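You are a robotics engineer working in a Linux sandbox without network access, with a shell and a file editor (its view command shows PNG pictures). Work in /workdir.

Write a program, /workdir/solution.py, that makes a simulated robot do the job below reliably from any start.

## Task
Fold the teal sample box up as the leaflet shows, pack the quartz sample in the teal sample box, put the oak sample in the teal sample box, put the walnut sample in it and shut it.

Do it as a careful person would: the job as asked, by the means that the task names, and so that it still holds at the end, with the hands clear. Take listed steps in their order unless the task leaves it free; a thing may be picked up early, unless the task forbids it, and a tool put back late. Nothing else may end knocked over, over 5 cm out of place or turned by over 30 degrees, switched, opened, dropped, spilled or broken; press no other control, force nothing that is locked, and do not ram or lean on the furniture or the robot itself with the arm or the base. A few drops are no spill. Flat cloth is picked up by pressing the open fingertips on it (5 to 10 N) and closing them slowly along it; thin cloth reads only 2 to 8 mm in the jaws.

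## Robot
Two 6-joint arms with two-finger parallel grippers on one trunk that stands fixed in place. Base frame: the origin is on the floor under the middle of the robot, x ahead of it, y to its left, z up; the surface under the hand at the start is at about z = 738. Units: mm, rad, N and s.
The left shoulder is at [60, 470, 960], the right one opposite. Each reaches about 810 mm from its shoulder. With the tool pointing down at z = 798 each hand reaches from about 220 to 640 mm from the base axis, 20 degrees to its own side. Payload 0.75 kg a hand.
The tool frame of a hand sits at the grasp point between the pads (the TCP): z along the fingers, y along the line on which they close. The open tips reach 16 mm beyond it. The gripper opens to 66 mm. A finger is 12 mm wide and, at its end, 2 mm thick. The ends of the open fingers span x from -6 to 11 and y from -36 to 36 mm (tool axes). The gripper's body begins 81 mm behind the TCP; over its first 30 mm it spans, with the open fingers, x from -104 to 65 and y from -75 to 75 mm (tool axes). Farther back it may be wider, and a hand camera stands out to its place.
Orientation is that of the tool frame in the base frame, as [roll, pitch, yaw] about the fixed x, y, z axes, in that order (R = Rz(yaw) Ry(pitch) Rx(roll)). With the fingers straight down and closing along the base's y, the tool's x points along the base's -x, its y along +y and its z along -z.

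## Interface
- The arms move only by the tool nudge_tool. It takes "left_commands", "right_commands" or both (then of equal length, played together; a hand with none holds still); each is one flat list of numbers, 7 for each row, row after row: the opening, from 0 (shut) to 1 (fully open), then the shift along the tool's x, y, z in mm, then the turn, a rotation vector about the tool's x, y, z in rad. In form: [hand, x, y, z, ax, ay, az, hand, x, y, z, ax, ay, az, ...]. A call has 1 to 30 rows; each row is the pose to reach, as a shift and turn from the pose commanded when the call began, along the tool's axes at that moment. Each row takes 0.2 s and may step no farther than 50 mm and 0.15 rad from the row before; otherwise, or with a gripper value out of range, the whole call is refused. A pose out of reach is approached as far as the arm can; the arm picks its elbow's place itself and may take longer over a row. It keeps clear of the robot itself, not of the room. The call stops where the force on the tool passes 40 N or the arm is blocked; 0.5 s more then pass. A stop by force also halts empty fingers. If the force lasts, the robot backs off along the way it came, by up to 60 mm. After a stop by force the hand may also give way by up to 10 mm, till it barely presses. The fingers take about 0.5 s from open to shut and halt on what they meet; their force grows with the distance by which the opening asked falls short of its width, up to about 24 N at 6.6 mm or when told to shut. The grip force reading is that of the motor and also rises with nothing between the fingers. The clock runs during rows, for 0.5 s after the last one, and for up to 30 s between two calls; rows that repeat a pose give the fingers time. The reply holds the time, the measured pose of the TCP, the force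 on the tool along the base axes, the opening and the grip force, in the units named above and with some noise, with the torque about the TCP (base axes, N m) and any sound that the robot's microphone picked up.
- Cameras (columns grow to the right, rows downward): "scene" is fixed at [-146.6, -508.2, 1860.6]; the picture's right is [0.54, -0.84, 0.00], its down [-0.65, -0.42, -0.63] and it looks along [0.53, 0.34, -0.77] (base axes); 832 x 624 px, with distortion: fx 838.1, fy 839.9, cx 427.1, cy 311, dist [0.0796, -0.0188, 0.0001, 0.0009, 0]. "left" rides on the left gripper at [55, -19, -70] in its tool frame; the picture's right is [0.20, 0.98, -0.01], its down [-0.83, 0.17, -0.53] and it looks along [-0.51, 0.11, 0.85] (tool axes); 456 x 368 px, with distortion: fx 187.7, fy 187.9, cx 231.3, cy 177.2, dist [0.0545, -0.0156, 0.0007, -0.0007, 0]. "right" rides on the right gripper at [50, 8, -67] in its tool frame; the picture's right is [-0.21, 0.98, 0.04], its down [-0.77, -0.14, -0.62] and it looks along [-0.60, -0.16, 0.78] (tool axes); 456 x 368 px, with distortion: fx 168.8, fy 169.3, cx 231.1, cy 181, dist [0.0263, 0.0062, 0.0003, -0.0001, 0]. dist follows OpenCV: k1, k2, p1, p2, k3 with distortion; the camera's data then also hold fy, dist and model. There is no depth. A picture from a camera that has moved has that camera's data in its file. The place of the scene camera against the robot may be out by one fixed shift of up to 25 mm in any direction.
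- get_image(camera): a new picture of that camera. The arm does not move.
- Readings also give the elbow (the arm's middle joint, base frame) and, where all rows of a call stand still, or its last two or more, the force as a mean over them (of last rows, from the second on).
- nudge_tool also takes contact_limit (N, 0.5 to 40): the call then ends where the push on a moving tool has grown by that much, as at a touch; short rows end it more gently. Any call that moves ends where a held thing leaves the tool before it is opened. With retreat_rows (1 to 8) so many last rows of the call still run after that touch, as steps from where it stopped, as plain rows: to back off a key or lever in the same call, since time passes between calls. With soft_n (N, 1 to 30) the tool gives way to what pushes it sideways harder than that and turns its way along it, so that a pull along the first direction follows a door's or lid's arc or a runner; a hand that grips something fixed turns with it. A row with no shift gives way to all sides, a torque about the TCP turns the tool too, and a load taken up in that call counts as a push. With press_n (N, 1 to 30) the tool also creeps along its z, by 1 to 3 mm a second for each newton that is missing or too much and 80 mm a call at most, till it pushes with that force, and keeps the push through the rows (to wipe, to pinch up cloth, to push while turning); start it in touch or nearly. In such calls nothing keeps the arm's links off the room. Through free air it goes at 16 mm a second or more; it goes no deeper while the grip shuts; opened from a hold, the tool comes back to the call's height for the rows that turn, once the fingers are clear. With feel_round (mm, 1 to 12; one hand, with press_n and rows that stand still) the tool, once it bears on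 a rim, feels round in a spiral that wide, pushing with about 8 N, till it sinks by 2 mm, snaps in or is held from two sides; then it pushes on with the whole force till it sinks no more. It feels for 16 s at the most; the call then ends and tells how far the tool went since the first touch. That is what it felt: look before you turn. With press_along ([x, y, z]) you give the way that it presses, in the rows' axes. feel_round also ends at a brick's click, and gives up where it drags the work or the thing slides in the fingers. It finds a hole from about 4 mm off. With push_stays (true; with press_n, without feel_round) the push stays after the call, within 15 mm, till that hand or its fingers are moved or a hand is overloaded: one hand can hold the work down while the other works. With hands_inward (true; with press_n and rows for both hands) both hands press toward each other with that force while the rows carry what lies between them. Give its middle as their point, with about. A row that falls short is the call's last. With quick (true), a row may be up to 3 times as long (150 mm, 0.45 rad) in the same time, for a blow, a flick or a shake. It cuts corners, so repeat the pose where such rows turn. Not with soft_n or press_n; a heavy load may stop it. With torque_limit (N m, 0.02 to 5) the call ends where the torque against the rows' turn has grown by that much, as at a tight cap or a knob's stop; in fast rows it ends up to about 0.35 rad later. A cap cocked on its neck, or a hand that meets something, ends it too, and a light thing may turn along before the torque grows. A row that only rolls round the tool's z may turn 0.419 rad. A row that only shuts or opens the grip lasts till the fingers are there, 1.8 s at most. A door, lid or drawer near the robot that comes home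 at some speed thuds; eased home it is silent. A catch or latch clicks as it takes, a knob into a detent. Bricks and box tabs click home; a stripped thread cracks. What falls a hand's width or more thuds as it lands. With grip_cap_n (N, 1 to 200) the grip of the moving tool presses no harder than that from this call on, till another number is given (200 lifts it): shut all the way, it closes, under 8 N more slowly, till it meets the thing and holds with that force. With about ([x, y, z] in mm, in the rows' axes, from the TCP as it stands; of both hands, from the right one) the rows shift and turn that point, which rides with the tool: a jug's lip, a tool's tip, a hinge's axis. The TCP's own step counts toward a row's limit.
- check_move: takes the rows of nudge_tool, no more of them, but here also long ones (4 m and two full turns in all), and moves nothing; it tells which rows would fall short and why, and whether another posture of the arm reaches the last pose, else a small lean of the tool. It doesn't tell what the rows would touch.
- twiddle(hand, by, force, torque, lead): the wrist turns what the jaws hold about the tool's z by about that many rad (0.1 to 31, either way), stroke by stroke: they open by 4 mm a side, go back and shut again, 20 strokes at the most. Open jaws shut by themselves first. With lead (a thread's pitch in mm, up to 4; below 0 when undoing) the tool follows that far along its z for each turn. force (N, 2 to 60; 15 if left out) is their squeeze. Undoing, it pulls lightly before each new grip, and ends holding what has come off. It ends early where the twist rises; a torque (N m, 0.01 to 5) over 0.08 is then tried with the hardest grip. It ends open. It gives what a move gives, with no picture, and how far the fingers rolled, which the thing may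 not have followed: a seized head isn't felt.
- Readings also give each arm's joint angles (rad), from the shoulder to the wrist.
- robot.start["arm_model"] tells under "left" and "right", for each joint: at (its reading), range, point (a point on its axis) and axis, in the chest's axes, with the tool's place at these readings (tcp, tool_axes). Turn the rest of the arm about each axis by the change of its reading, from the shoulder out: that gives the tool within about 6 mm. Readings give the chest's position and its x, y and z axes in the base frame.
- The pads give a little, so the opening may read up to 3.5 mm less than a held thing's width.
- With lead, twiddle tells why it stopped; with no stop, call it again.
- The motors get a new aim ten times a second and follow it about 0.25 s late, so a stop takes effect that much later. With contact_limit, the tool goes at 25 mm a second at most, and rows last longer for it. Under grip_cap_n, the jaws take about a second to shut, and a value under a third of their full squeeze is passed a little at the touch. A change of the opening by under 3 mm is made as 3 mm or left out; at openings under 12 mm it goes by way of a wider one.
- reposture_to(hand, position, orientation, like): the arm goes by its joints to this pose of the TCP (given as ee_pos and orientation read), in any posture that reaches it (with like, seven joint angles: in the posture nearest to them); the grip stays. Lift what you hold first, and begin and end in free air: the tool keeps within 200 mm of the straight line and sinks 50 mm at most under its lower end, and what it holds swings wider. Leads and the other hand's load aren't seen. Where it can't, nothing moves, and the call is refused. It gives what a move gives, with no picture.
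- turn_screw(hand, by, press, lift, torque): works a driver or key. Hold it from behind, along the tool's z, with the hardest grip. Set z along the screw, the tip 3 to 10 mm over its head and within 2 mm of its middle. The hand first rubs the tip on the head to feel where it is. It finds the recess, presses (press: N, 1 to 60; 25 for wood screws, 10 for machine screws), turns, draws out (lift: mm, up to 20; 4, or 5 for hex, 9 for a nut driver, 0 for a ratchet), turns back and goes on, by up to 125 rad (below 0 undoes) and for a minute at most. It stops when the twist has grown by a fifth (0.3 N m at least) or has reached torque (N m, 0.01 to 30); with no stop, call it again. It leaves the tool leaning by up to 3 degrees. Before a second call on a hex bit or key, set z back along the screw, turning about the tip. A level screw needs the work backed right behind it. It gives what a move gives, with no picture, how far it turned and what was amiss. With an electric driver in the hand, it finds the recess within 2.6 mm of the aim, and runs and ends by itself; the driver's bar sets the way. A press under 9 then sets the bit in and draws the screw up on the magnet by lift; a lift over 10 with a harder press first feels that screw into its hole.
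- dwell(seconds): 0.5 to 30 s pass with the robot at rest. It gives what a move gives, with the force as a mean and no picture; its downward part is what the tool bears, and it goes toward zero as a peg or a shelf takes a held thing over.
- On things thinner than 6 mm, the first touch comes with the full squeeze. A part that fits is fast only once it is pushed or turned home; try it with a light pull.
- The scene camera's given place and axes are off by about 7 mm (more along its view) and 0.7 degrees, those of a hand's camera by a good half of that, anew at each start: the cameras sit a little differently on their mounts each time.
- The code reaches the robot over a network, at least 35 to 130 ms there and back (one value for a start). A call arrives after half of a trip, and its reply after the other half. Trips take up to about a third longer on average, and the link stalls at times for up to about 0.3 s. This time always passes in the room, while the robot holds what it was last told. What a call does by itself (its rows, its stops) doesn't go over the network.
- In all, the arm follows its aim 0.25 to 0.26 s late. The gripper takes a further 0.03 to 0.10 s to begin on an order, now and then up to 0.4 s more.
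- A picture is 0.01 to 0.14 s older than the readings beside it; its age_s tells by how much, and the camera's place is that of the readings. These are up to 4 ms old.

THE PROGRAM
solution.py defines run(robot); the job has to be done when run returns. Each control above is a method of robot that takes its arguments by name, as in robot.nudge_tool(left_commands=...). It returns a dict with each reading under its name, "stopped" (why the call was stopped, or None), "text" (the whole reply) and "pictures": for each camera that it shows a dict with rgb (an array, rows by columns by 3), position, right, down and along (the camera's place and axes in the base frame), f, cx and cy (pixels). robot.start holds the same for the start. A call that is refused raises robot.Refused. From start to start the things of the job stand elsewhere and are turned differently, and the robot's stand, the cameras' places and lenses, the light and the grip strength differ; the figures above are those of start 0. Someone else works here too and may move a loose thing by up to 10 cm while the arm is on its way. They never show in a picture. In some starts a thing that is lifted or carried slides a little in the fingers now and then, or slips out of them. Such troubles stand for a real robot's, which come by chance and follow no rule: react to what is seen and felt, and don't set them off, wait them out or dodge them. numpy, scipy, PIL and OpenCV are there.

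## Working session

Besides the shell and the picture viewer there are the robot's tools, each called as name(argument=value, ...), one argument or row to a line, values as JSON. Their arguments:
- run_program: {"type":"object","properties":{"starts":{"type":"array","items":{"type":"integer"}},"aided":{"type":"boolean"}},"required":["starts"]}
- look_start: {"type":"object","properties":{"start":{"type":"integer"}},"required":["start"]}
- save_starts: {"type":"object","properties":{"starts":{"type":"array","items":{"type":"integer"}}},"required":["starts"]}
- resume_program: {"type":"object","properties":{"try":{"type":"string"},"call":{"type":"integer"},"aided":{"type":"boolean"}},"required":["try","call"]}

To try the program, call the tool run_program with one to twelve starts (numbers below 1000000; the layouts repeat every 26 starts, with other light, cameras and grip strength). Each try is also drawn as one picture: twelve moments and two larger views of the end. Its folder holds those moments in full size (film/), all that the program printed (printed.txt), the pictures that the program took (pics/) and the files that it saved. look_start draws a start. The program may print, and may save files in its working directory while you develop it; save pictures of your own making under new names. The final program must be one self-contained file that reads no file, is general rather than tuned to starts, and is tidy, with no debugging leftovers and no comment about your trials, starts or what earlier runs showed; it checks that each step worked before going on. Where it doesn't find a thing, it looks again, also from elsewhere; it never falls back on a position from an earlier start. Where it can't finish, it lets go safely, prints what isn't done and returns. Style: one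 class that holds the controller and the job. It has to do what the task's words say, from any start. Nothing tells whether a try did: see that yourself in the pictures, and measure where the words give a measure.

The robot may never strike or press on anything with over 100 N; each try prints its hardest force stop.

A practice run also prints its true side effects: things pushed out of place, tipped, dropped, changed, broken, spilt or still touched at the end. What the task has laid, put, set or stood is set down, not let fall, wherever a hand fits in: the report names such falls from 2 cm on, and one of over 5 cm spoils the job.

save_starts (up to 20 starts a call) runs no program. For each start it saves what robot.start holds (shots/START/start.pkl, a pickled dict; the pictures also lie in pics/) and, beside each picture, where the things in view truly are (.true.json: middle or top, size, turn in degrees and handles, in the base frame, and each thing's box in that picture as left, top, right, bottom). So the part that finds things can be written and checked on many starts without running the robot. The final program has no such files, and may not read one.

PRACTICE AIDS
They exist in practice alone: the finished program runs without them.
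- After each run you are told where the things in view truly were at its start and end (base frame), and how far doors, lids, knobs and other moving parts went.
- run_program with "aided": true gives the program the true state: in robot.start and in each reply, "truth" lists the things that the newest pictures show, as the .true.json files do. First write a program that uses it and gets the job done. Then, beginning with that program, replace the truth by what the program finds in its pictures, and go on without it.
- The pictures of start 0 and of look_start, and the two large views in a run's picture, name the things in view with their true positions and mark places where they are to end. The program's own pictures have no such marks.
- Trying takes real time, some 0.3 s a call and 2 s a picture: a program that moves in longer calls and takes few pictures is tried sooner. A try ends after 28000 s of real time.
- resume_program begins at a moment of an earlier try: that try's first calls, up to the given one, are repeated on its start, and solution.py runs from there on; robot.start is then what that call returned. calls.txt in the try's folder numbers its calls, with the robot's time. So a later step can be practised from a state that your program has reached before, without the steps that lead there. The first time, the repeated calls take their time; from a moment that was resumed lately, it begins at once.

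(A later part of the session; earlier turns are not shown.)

run_program(
  starts=[312,313,314,315,316,317,318],
)

```text
start 312: the program ran to its end; ended at 1393 s after 824 calls; force stops 0; side effects: none; picture: runs/109_start312/film.png
truly, at the start (base frame, mm): teal sample box middle [460.0, -35.0, 748.0], turned 7.0 degrees; quartz sample middle [503.0, -336.0, 756.0], turned 19.0 degrees; teal sample box inside top [460.0, -34.0, 749.0], turned 7.0 degrees; oak sample middle [687.0, -310.0, 756.0], turned -41.0 degrees; walnut sample middle [656.0, -416.0, 756.0], turned -167.0 degrees; teal sample box inner wall middle [480.0, -214.0, 748.0], turned to 0.0 degrees (shut 90.0, open 0.0); teal sample box left front ear middle [357.0, -170.0, 748.0], turned to -0.0 degrees (shut 90.0, open 0.0); teal sample box left back ear middle [330.0, 72.0, 748.0], turned to 0.0 degrees (shut 90.0, open 0.0); teal sample box left side middle [343.0, -49.0, 748.0], turned to 0.0 degrees (shut 90.0, open 0.0); teal sample box wall top middle [477.0, -186.0, 748.0], turned to -0.0 degrees (shut 90.0, open 0.0); teal sample box front wall middle [474.0, -157.0, 748.0], turned to -0.0 degrees (shut 90.0, open 0.0); teal sample box back wall middle [446.0, 86.0, 748.0], turned to -0.0 degrees (shut 90.0, open 0.0); teal sample box left lid wing middle [326.0, 193.0, 748.0], turned to 0.0 degrees (shut 90.0, open 0.0); teal sample box lid middle [432.0, 202.0, 748.0], turned to 0.0 degrees (shut 90.0, open 0.0); teal sample box right front ear middle [590.0, -144.0, 748.0], turned to -0.0 degrees (shut 90.0, open 0.0); teal sample box right back ear middle [562.0, 99.0, 748.0], turned to 0.0 degrees (shut 90.0, open 0.0)
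truly, at the end (base frame, mm): teal sample box inside top [426.0, -98.0, 749.0], turned -2.0 degrees; teal sample box wall top middle [423.0, -193.0, 799.0], turned to 89.6 degrees (shut 90.0, open 0.0); teal sample box front wall middle [423.0, -197.0, 774.0], turned to 89.4 degrees (shut 90.0, open 0.0); teal sample box lid flap middle [423.0, -185.0, 777.0], turned to 87.1 degrees (shut 90.0, open 0.0); teal sample box inner wall middle [423.0, -189.0, 774.0], turned to 89.6 degrees (shut 90.0, open 0.0); teal sample box left lid wing middle [339.0, -94.0, 779.0], turned to 90.3 degrees (shut 90.0, open 0.0); teal sample box left side middle [335.0, -97.0, 774.0], turned to 91.4 degrees (shut 90.0, open 0.0); teal sample box lid middle [426.0, -93.0, 799.0], turned to 92.6 degrees (shut 90.0, open 0.0); teal sample box right side middle [517.0, -102.0, 774.0], turned to 89.6 degrees (shut 90.0, open 0.0); teal sample box back wall middle [428.0, -2.0, 774.0], turned to 87.6 degrees (shut 90.0, open 0.0)
truly, parts that move: teal sample box inner wall turns from 90 (shut) to 0 (open) degrees: 0 at the start, -0.5 to 112.7 on the way, 89.6 at the end; teal sample box left front ear turns from 90 (shut) to 0 (open) degrees: -0 at the start, -63.8 to 172 on the way, 89.6 at the end; teal sample box left back ear turns from 90 (shut) to 0 (open) degrees: 0 at the start, -63.7 to 172 on the way, 90.4 at the end; teal sample box left side turns from 90 (shut) to 0 (open) degrees: 0 at the start, 0 to 156.6 on the way, 91.4 at the end; teal sample box wall top turns from 90 (shut) to 0 (open) degrees: -0 at the start, -0 to 98 on the way, 89.6 at the end; teal sample box front wall turns from 90 (shut) to 0 (open) degrees: -0 at the start, -0 to 90.7 on the way, 89.4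 at the end; teal sample box back wall turns from 90 (shut) to 0 (open) degrees: -0 at the start, -8.4 to 90.6 on the way, 87.6 at the end; teal sample box left lid wing turns from 90 (shut) to 0 (open) degrees: 0 at the start, 0 to 167 on the way, 90.3 at the end
put in: stopped in row 3 (right hand): the held thing left the tool; the commanded pose is now the measured one
put in: no hold on the walnut sample
The box is folded, packed and shut.

start 313: the program ran to its end; ended at 1253 s after 722 calls; force stops 0; side effects: none; picture: runs/109_start313/film.png
truly, at the start (base frame, mm): teal sample box middle [371.0, 150.0, 735.0], turned 10.0 degrees; quartz sample middle [291.0, -139.0, 743.0], turned 177.0 degrees; teal sample box inside top [371.0, 151.0, 736.0], turned 10.0 degrees; oak sample middle [428.0, -243.0, 743.0], turned 115.0 degrees; walnut sample middle [307.0, -274.0, 743.0], turned -111.0 degrees; teal sample box left side middle [255.0, 129.0, 735.0], turned to 0.0 degrees (shut 90.0, open 0.0); teal sample box front wall middle [392.0, 29.0, 735.0], turned to -0.0 degrees (shut 90.0, open 0.0); teal sample box left front ear middle [277.0, 9.0, 735.0], turned to -0.0 degrees (shut 90.0, open 0.0); teal sample box wall top middle [397.0, 1.0, 735.0], turned to -0.0 degrees (shut 90.0, open 0.0); teal sample box inner wall middle [402.0, -27.0, 735.0], turned to 0.0 degrees (shut 90.0, open 0.0); teal sample box right side middle [486.0, 170.0, 735.0], turned to 0.0 degrees (shut 90.0, open 0.0); teal sample box back wall middle [349.0, 270.0, 735.0], turned to -0.0 degrees (shut 90.0, open 0.0); teal sample box left back ear middle [234.0, 249.0, 735.0], turned to 0.0 degrees (shut 90.0, open 0.0); teal sample box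 right front ear middle [507.0, 50.0, 735.0], turned to -0.0 degrees (shut 90.0, open 0.0); teal sample box right back ear middle [465.0, 290.0, 735.0], turned to 0.0 degrees (shut 90.0, open 0.0); teal sample box lid middle [329.0, 385.0, 735.0], turned to 0.0 degrees (shut 90.0, open 0.0)
truly, at the end (base frame, mm): teal sample box inside top [423.0, -102.0, 736.0], turned -1.0 degrees; teal sample box wall top middle [421.0, -198.0, 786.0], turned to 86.9 degrees (shut 90.0, open 0.0); teal sample box front wall middle [421.0, -201.0, 760.0], turned to 89.5 degrees (shut 90.0, open 0.0); teal sample box lid flap middle [421.0, -189.0, 764.0], turned to 86.9 degrees (shut 90.0, open 0.0); teal sample box inner wall middle [421.0, -194.0, 761.0], turned to 92.3 degrees (shut 90.0, open 0.0); teal sample box left side middle [332.0, -103.0, 760.0], turned to 91.4 degrees (shut 90.0, open 0.0); teal sample box left lid wing middle [336.0, -99.0, 765.0], turned to 90.3 degrees (shut 90.0, open 0.0); teal sample box lid middle [423.0, -97.0, 785.0], turned to 92.8 degrees (shut 90.0, open 0.0); teal sample box right side middle [514.0, -105.0, 760.0], turned to 90.7 degrees (shut 90.0, open 0.0); teal sample box back wall middle [424.0, -6.0, 760.0], turned to 87.6 degrees (shut 90.0, open 0.0)
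truly, parts that move: teal sample box left side turns from 90 (shut) to 0 (open) degrees: 0 at the start, 0 to 157.8 on the way, 91.4 at the end; teal sample box front wall turns from 90 (shut) to 0 (open) degrees: -0 at the start, -0 to 90.5 on the way, 89.5 at the end; teal sample box left front ear turns from 90 (shut) to 0 (open) degrees: -0 at the start, -67.5 to 166.9 on the way, 89.6 at the end; teal sample box wall top turns from 90 (shut) to 0 (open) degrees: -0 at the start, -0 to 97.9 on the way, 86.9 at the end; teal sample box inner wall turns from 90 (shut) to 0 (open) degrees: 0 at the start, -0.3 to 110.8 on the way, 92.3 at the end; teal sample box right side turns from 90 (shut) to 0 (open) degrees: 0 at the start, 0 to 156.6 on the way, 90.7 at the end; teal sample box back wall turns from 90 (shut) to 0 (open) degrees: -0 at the start, -4 to 90.5 on the way, 87.6 at the end; teal sample box left back ear turns from 90 (shut) to 0 (open) degrees: 0 at the start, -67.5 to 168.1 on the way, 89.5 at the end
The box is folded, packed and shut.

start 314: the program ran to its end; ended at 1228 s after 722 calls; force stops 0; side effects: none; picture: runs/109_start314/film.png
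truly, at the start (base frame, mm): teal sample box middle [435.0, -33.0, 749.0], turned 48.0 degrees; quartz sample middle [605.0, -239.0, 757.0], turned 38.0 degrees; teal sample box inside top [434.0, -32.0, 750.0], turned 48.0 degrees; oak sample middle [492.0, -299.0, 757.0], turned 63.0 degrees; walnut sample middle [658.0, -313.0, 757.0], turned -18.0 degrees; teal sample box back wall middle [344.0, 48.0, 749.0], turned to -0.0 degrees (shut 90.0, open 0.0); teal sample box left back ear middle [267.0, -40.0, 749.0], turned to 0.0 degrees (shut 90.0, open 0.0); teal sample box lid middle [257.0, 126.0, 749.0], turned to -0.0 degrees (shut 90.0, open 0.0); teal sample box left lid wing middle [183.0, 48.0, 749.0], turned to 0.0 degrees (shut 90.0, open 0.0); teal sample box right back ear middle [422.0, 135.0, 749.0], turned to 0.0 degrees (shut 90.0, open 0.0); teal sample box left side middle [358.0, -121.0, 749.0], turned to 0.0 degrees (shut 90.0, open 0.0); teal sample box right lid wing middle [325.0, 208.0, 749.0], turned to 0.0 degrees (shut 90.0, open 0.0); teal sample box left front ear middle [449.0, -202.0, 749.0], turned to -0.0 degrees (shut 90.0, open 0.0); teal sample box lid flap middle [173.0, 200.0, 749.0], turned to 0.0 degrees (shut 90.0, open 0.0); teal sample box right side middle [513.0, 54.0, 749.0], turned to 0.0 degrees (shut 90.0, open 0.0); teal sample box front wall middle [527.0, -115.0, 749.0], turned to -0.0 degrees (shut 90.0, open 0.0)
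truly, at the end (base frame, mm): teal sample box middle [431.0, -98.0, 749.0], turned 1.0 degrees; teal sample box inside top [431.0, -96.0, 750.0], turned 1.0 degrees; teal sample box wall top middle [432.0, -191.0, 800.0], turned to 91.3 degrees (shut 90.0, open 0.0); teal sample box front wall middle [432.0, -195.0, 775.0], turned to 89.5 degrees (shut 90.0, open 0.0); teal sample box lid flap middle [432.0, -183.0, 779.0], turned to 87.1 degrees (shut 90.0, open 0.0); teal sample box inner wall middle [432.0, -187.0, 775.0], turned to 87.9 degrees (shut 90.0, open 0.0); teal sample box left lid wing middle [344.0, -95.0, 780.0], turned to 89.7 degrees (shut 90.0, open 0.0); teal sample box left side middle [341.0, -99.0, 775.0], turned to 91.4 degrees (shut 90.0, open 0.0); teal sample box lid middle [431.0, -91.0, 800.0], turned to 92.5 degrees (shut 90.0, open 0.0); teal sample box right side middle [523.0, -97.0, 775.0], turned to 90.5 degrees (shut 90.0, open 0.0); teal sample box back wall middle [431.0, 0.0, 775.0], turned to 87.5 degrees (shut 90.0, open 0.0)
truly, parts that move: teal sample box back wall turns from 90 (shut) to 0 (open) degrees: -0 at the start, -8.9 to 90.6 on the way, 87.5 at the end; teal sample box left back ear turns from 90 (shut) to 0 (open) degrees: 0 at the start, -68.6 to 172 on the way, 90.1 at the end; teal sample box lid turns from 90 (shut) to 0 (open) degrees: -0 at the start, -7 to 92.5 on the way, 92.5 at the end; teal sample box left lid wing turns from 90 (shut) to 0 (open) degrees: 0 at the start, 0 to 168.7 on the way, 89.7 at the end; teal sample box right back ear turns from 90 (shut) to 0 (open) degrees: 0 at the start, -65.5 to 171 on the way, 89.5 at the end; teal sample box left side turns from 90 (shut) to 0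 (open) degrees: 0 at the start, 0 to 158 on the way, 91.4 at the end; teal sample box right lid wing turns from 90 (shut) to 0 (open) degrees: 0 at the start, 0 to 168.2 on the way, 94.9 at the end; teal sample box left front ear turns from 90 (shut) to 0 (open) degrees: -0 at the start, -68.6 to 168.1 on the way, 89.6 at the end
The box is folded, packed and shut.

start 315: the program ran to its end; ended at 1327 s after 797 calls; force stops 0; side effects: none; picture: runs/109_start315/film.png
truly, at the start (base frame, mm): teal sample box middle [522.0, 265.0, 736.0], turned -6.0 degrees; quartz sample middle [477.0, -160.0, 745.0], turned -165.0 degrees; teal sample box inside top [522.0, 266.0, 738.0], turned -6.0 degrees; oak sample middle [486.0, 4.0, 745.0], turned -161.0 degrees; walnut sample middle [237.0, -217.0, 745.0], turned 19.0 degrees; teal sample box left front ear middle [394.0, 154.0, 736.0], turned to -0.0 degrees (shut 90.0, open 0.0); teal sample box left side middle [405.0, 276.0, 736.0], turned to 0.0 degrees (shut 90.0, open 0.0); teal sample box front wall middle [510.0, 143.0, 736.0], turned to -0.0 degrees (shut 90.0, open 0.0); teal sample box wall top middle [507.0, 114.0, 736.0], turned to -0.0 degrees (shut 90.0, open 0.0); teal sample box inner wall middle [504.0, 86.0, 736.0], turned to 0.0 degrees (shut 90.0, open 0.0); teal sample box left back ear middle [418.0, 398.0, 736.0], turned to 0.0 degrees (shut 90.0, open 0.0); teal sample box right front ear middle [626.0, 131.0, 736.0], turned to -0.0 degrees (shut 90.0, open 0.0); teal sample box back wall middle [534.0, 386.0, 736.0], turned to -0.0 degrees (shut 90.0, open 0.0); teal sample box right side middle [639.0, 253.0, 736.0], turned to 0.0 degrees (shut 90.0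, open 0.0); leaflet middle [771.0, 180.0, 868.0], turned -98.0 degrees; teal sample box right back ear middle [651.0, 374.0, 736.0], turned to 0.0 degrees (shut 90.0, open 0.0)
truly, at the end (base frame, mm): teal sample box inside top [429.0, -95.0, 738.0], turned 0.0 degrees; teal sample box wall top middle [429.0, -190.0, 787.0], turned to 92.0 degrees (shut 90.0, open 0.0); teal sample box front wall middle [429.0, -193.0, 762.0], turned to 89.5 degrees (shut 90.0, open 0.0); teal sample box lid flap middle [429.0, -182.0, 766.0], turned to 87.0 degrees (shut 90.0, open 0.0); teal sample box inner wall middle [429.0, -186.0, 762.0], turned to 87.2 degrees (shut 90.0, open 0.0); teal sample box left lid wing middle [342.0, -93.0, 767.0], turned to 90.1 degrees (shut 90.0, open 0.0); teal sample box left side middle [338.0, -97.0, 762.0], turned to 91.4 degrees (shut 90.0, open 0.0); teal sample box lid middle [429.0, -89.0, 787.0], turned to 92.7 degrees (shut 90.0, open 0.0); teal sample box right side middle [520.0, -96.0, 762.0], turned to 90.5 degrees (shut 90.0, open 0.0); teal sample box back wall middle [429.0, 1.0, 762.0], turned to 87.5 degrees (shut 90.0, open 0.0)
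truly, parts that move: teal sample box left front ear turns from 90 (shut) to 0 (open) degrees: -0 at the start, -62.8 to 172 on the way, 89.6 at the end; teal sample box left side turns from 90 (shut) to 0 (open) degrees: 0 at the start, 0 to 156.3 on the way, 91.4 at the end; teal sample box front wall turns from 90 (shut) to 0 (open) degrees: -0 at the start, -0 to 90.7 on the way, 89.5 at the end; teal sample box wall top turns from 90 (shut) to 0 (open) degrees: -0 at the start, -0 to 97.6 on the way, 92 at the end; teal sample box inner wall turns from 90 (shut) to 0 (open) degrees: 0 at the start, -0.3 to 111.6 on the way, 87.2 at the end; teal sample box left back ear turns from 90 (shut) to 0 (open) degrees: 0 at the start, -62.7 to 171.4 on the way, 89.5 at the end; teal sample box right front ear turns from 90 (shut) to 0 (open) degrees: -0 at the start, -59.6 to 172 on the way, 89.6 at the end; teal sample box back wall turns from 90 (shut) to 0 (open) degrees: -0 at the start, -5.7 to 90.5 on the way, 87.5 at the end
put in: no hold on the oak sample
The box is folded, packed and shut.

start 316: the program ran to its end; ended at 1318 s after 764 calls; force stops 0; side effects: none; picture: runs/109_start316/film.png
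truly, at the start (base frame, mm): teal sample box middle [482.0, 263.0, 732.0], turned 14.0 degrees; quartz sample middle [331.0, -45.0, 740.0], turned 11.0 degrees; teal sample box inside top [481.0, 264.0, 733.0], turned 14.0 degrees; oak sample middle [589.0, -24.0, 740.0], turned 77.0 degrees; walnut sample middle [511.0, -15.0, 740.0], turned 63.0 degrees; teal sample box left side middle [368.0, 235.0, 732.0], turned to 0.0 degrees (shut 90.0, open 0.0); teal sample box left front ear middle [397.0, 116.0, 732.0], turned to -0.0 degrees (shut 90.0, open 0.0); teal sample box left back ear middle [339.0, 353.0, 732.0], turned to 0.0 degrees (shut 90.0, open 0.0); teal sample box front wall middle [510.0, 144.0, 732.0], turned to -0.0 degrees (shut 90.0, open 0.0); teal sample box wall top middle [517.0, 116.0, 732.0], turned to -0.0 degrees (shut 90.0, open 0.0); teal sample box back wall middle [453.0, 382.0, 732.0], turned to -0.0 degrees (shut 90.0, open 0.0); teal sample box inner wall middle [524.0, 88.0, 732.0], turned to 0.0 degrees (shut 90.0, open 0.0); teal sample box right side middle [595.0, 290.0, 732.0], turned to 0.0 degrees (shut 90.0, open 0.0); teal sample box left lid wing middle [320.0, 473.0, 732.0], turned to 0.0 degrees (shut 90.0, open 0.0); teal sample box right front ear middle [624.0, 171.0, 732.0], turned to -0.0 degrees (shut 90.0, open 0.0); teal sample box right back ear middle [567.0, 409.0, 732.0], turned to 0.0 degrees (shut 90.0, open 0.0)
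truly, at the end (base frame, mm): teal sample box inside top [425.0, -102.0, 733.0], turned -1.0 degrees; teal sample box wall top middle [424.0, -197.0, 783.0], turned to 87.3 degrees (shut 90.0, open 0.0); teal sample box front wall middle [424.0, -200.0, 758.0], turned to 89.4 degrees (shut 90.0, open 0.0); teal sample box lid flap middle [424.0, -189.0, 761.0], turned to 86.9 degrees (shut 90.0, open 0.0); teal sample box inner wall middle [424.0, -193.0, 758.0], turned to 91.9 degrees (shut 90.0, open 0.0); teal sample box left lid wing middle [338.0, -98.0, 762.0], turned to 89.7 degrees (shut 90.0, open 0.0); teal sample box left side middle [334.0, -102.0, 758.0], turned to 91.4 degrees (shut 90.0, open 0.0); teal sample box lid middle [425.0, -96.0, 782.0], turned to 92.8 degrees (shut 90.0, open 0.0); teal sample box right lid wing middle [510.0, -101.0, 762.0], turned to 96.5 degrees (shut 90.0, open 0.0); teal sample box right side middle [516.0, -105.0, 758.0], turned to 90.6 degrees (shut 90.0, open 0.0); teal sample box back wall middle [426.0, -6.0, 758.0], turned to 87.6 degrees (shut 90.0, open 0.0)
truly, parts that move: teal sample box left side turns from 90 (shut) to 0 (open) degrees: 0 at the start, 0 to 156.8 on the way, 91.4 at the end; teal sample box left front ear turns from 90 (shut) to 0 (open) degrees: -0 at the start, -64.5 to 165.9 on the way, 89.6 at the end; teal sample box left back ear turns from 90 (shut) to 0 (open) degrees: 0 at the start, -64.5 to 171 on the way, 89.6 at the end; teal sample box front wall turns from 90 (shut) to 0 (open) degrees: -0 at the start, -0 to 90.5 on the way, 89.4 at the end; teal sample box wall top turns from 90 (shut) to 0 (open) degrees: -0 at the start, -0 to 97.7 on the way, 87.3 at the end; teal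 sample box back wall turns from 90 (shut) to 0 (open) degrees: -0 at the start, -5.6 to 90.5 on the way, 87.6 at the end; teal sample box inner wall turns from 90 (shut) to 0 (open) degrees: 0 at the start, -0.5 to 112 on the way, 91.9 at the end; teal sample box right side turns from 90 (shut) to 0 (open) degrees: 0 at the start, 0 to 157.4 on the way, 90.6 at the end
The box is folded, packed and shut.

start 317: the program ran to its end; ended at 1274 s after 743 calls; force stops 0; side effects: none; picture: runs/109_start317/film.png
truly, at the start (base frame, mm): teal sample box middle [438.0, 102.0, 734.0], turned -6.0 degrees; quartz sample middle [434.0, -145.0, 743.0], turned 178.0 degrees; teal sample box inside top [438.0, 104.0, 736.0], turned -6.0 degrees; oak sample middle [458.0, -263.0, 743.0], turned -118.0 degrees; walnut sample middle [265.0, -117.0, 743.0], turned 23.0 degrees; teal sample box inner wall middle [420.0, -76.0, 734.0], turned to 0.0 degrees (shut 90.0, open 0.0); teal sample box wall top middle [423.0, -48.0, 734.0], turned to -0.0 degrees (shut 90.0, open 0.0); teal sample box left side middle [321.0, 114.0, 734.0], turned to 0.0 degrees (shut 90.0, open 0.0); teal sample box front wall middle [426.0, -19.0, 734.0], turned to -0.0 degrees (shut 90.0, open 0.0); teal sample box left front ear middle [309.0, -8.0, 734.0], turned to -0.0 degrees (shut 90.0, open 0.0); teal sample box left back ear middle [334.0, 235.0, 734.0], turned to 0.0 degrees (shut 90.0, open 0.0); teal sample box right front ear middle [542.0, -31.0, 734.0], turned to -0.0 degrees (shut 90.0, open 0.0); teal sample box back wall middle [450.0, 224.0, 734.0], turned to -0.0 degrees (shut 90.0, open 0.0); teal sample box right side middle [555.0, 90.0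, 734.0], turned to 0.0 degrees (shut 90.0, open 0.0); teal sample box left lid wing middle [356.0, 355.0, 734.0], turned to 0.0 degrees (shut 90.0, open 0.0)
truly, at the end (base frame, mm): teal sample box inside top [419.0, -102.0, 736.0], turned 0.0 degrees; teal sample box wall top middle [418.0, -197.0, 786.0], turned to 85.1 degrees (shut 90.0, open 0.0); teal sample box front wall middle [418.0, -201.0, 760.0], turned to 89.5 degrees (shut 90.0, open 0.0); teal sample box lid flap middle [418.0, -189.0, 763.0], turned to 87.0 degrees (shut 90.0, open 0.0); teal sample box inner wall middle [418.0, -193.0, 761.0], turned to 94.1 degrees (shut 90.0, open 0.0); teal sample box left side middle [328.0, -103.0, 760.0], turned to 91.4 degrees (shut 90.0, open 0.0); teal sample box left lid wing middle [332.0, -99.0, 765.0], turned to 90.2 degrees (shut 90.0, open 0.0); teal sample box lid middle [419.0, -97.0, 785.0], turned to 92.8 degrees (shut 90.0, open 0.0); teal sample box right side middle [510.0, -104.0, 760.0], turned to 90.5 degrees (shut 90.0, open 0.0); teal sample box back wall middle [420.0, -6.0, 760.0], turned to 87.6 degrees (shut 90.0, open 0.0)
truly, parts that move: teal sample box inner wall turns from 90 (shut) to 0 (open) degrees: 0 at the start, -0.3 to 112.4 on the way, 94.1 at the end; teal sample box wall top turns from 90 (shut) to 0 (open) degrees: -0 at the start, -0 to 97.6 on the way, 85.1 at the end; teal sample box left side turns from 90 (shut) to 0 (open) degrees: 0 at the start, 0 to 158.4 on the way, 91.4 at the end; teal sample box front wall turns from 90 (shut) to 0 (open) degrees: -0 at the start, -0 to 90.5 on the way, 89.5 at the end; teal sample box left front ear turns from 90 (shut) to 0 (open) degrees: -0 at the start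, -69.9 to 165.4 on the way, 89.6 at the end; teal sample box left back ear turns from 90 (shut) to 0 (open) degrees: 0 at the start, -69.8 to 169.9 on the way, 89.5 at the end; teal sample box right front ear turns from 90 (shut) to 0 (open) degrees: -0 at the start, -63 to 171.9 on the way, 89.6 at the end; teal sample box back wall turns from 90 (shut) to 0 (open) degrees: -0 at the start, -7.8 to 90.5 on the way, 87.6 at the end
The box is folded, packed and shut.

start 318: the program ran to its end; ended at 1239 s after 743 calls; force stops 0; side effects: none; picture: runs/109_start318/film.png
truly, at the start (base frame, mm): teal sample box middle [368.0, 3.0, 742.0], turned -6.0 degrees; quartz sample middle [590.0, -280.0, 750.0], turned 109.0 degrees; teal sample box inside top [369.0, 5.0, 743.0], turned -6.0 degrees; oak sample middle [415.0, -292.0, 750.0], turned -110.0 degrees; walnut sample middle [295.0, -222.0, 750.0], turned -2.0 degrees; teal sample box left side middle [252.0, 15.0, 742.0], turned to 0.0 degrees (shut 90.0, open 0.0); teal sample box left back ear middle [265.0, 136.0, 742.0], turned to 0.0 degrees (shut 90.0, open 0.0); teal sample box back wall middle [381.0, 125.0, 742.0], turned to -0.0 degrees (shut 90.0, open 0.0); teal sample box left front ear middle [239.0, -106.0, 742.0], turned to -0.0 degrees (shut 90.0, open 0.0); teal sample box inner wall middle [350.0, -175.0, 742.0], turned to -0.0 degrees (shut 90.0, open 0.0); teal sample box front wall middle [356.0, -118.0, 742.0], turned to -0.0 degrees (shut 90.0, open 0.0); teal sample box wall top middle [353.0, -147.0, 742.0], turned to -0.0 degrees (shut 90.0, open 0.0); teal sample box right side middle [485.0, -9.0, 742.0], turned to 0.0 degrees (shut 90.0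, open 0.0); teal sample box right front ear middle [472.0, -131.0, 742.0], turned to -0.0 degrees (shut 90.0, open 0.0); teal sample box right back ear middle [497.0, 112.0, 742.0], turned to 0.0 degrees (shut 90.0, open 0.0); teal sample box left lid wing middle [287.0, 256.0, 742.0], turned to 0.0 degrees (shut 90.0, open 0.0)
truly, at the end (base frame, mm): teal sample box inside top [426.0, -95.0, 743.0], turned -1.0 degrees; teal sample box wall top middle [424.0, -190.0, 793.0], turned to 89.1 degrees (shut 90.0, open 0.0); teal sample box lid flap middle [424.0, -182.0, 773.0], turned to 87.5 degrees (shut 90.0, open 0.0); teal sample box front wall middle [424.0, -193.0, 767.0], turned to 89.4 degrees (shut 90.0, open 0.0); teal sample box inner wall middle [424.0, -186.0, 768.0], turned to 90.1 degrees (shut 90.0, open 0.0); teal sample box left lid wing middle [339.0, -91.0, 773.0], turned to 89.8 degrees (shut 90.0, open 0.0); teal sample box left side middle [335.0, -95.0, 767.0], turned to 91.4 degrees (shut 90.0, open 0.0); teal sample box lid middle [426.0, -89.0, 793.0], turned to 92.1 degrees (shut 90.0, open 0.0); teal sample box right lid wing middle [512.0, -94.0, 773.0], turned to 93.1 degrees (shut 90.0, open 0.0); teal sample box right side middle [517.0, -98.0, 767.0], turned to 91.1 degrees (shut 90.0, open 0.0); teal sample box back wall middle [428.0, 1.0, 767.0], turned to 87.5 degrees (shut 90.0, open 0.0)
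truly, parts that move: teal sample box left side turns from 90 (shut) to 0 (open) degrees: 0 at the start, 0 to 161.5 on the way, 91.4 at the end; teal sample box left back ear turns from 90 (shut) to 0 (open) degrees: 0 at the start, -78.9 to 166.2 on the way, 89.5 at the end; teal sample box back wall turns from 90 (shut) to 0 (open) degrees: -0 at the start, -6.2 to 90.5 on the way, 87.5 at the end; teal sample box left front ear turns from 90 (shut) to 0 (open) degrees: -0 at the start, -78.9 to 171.3 on the way, 89.6 at the end; teal sample box inner wall turns from 90 (shut) to 0 (open) degrees: -0 at the start, -0.5 to 112.5 on the way, 90.1 at the end; teal sample box front wall turns from 90 (shut) to 0 (open) degrees: -0 at the start, -0 to 90.6 on the way, 89.4 at the end; teal sample box wall top turns from 90 (shut) to 0 (open) degrees: -0 at the start, -0 to 97.5 on the way, 89.1 at the end; teal sample box right side turns from 90 (shut) to 0 (open) degrees: 0 at the start, 0 to 157.5 on the way, 91.1 at the end
The box is folded, packed and shut.
```

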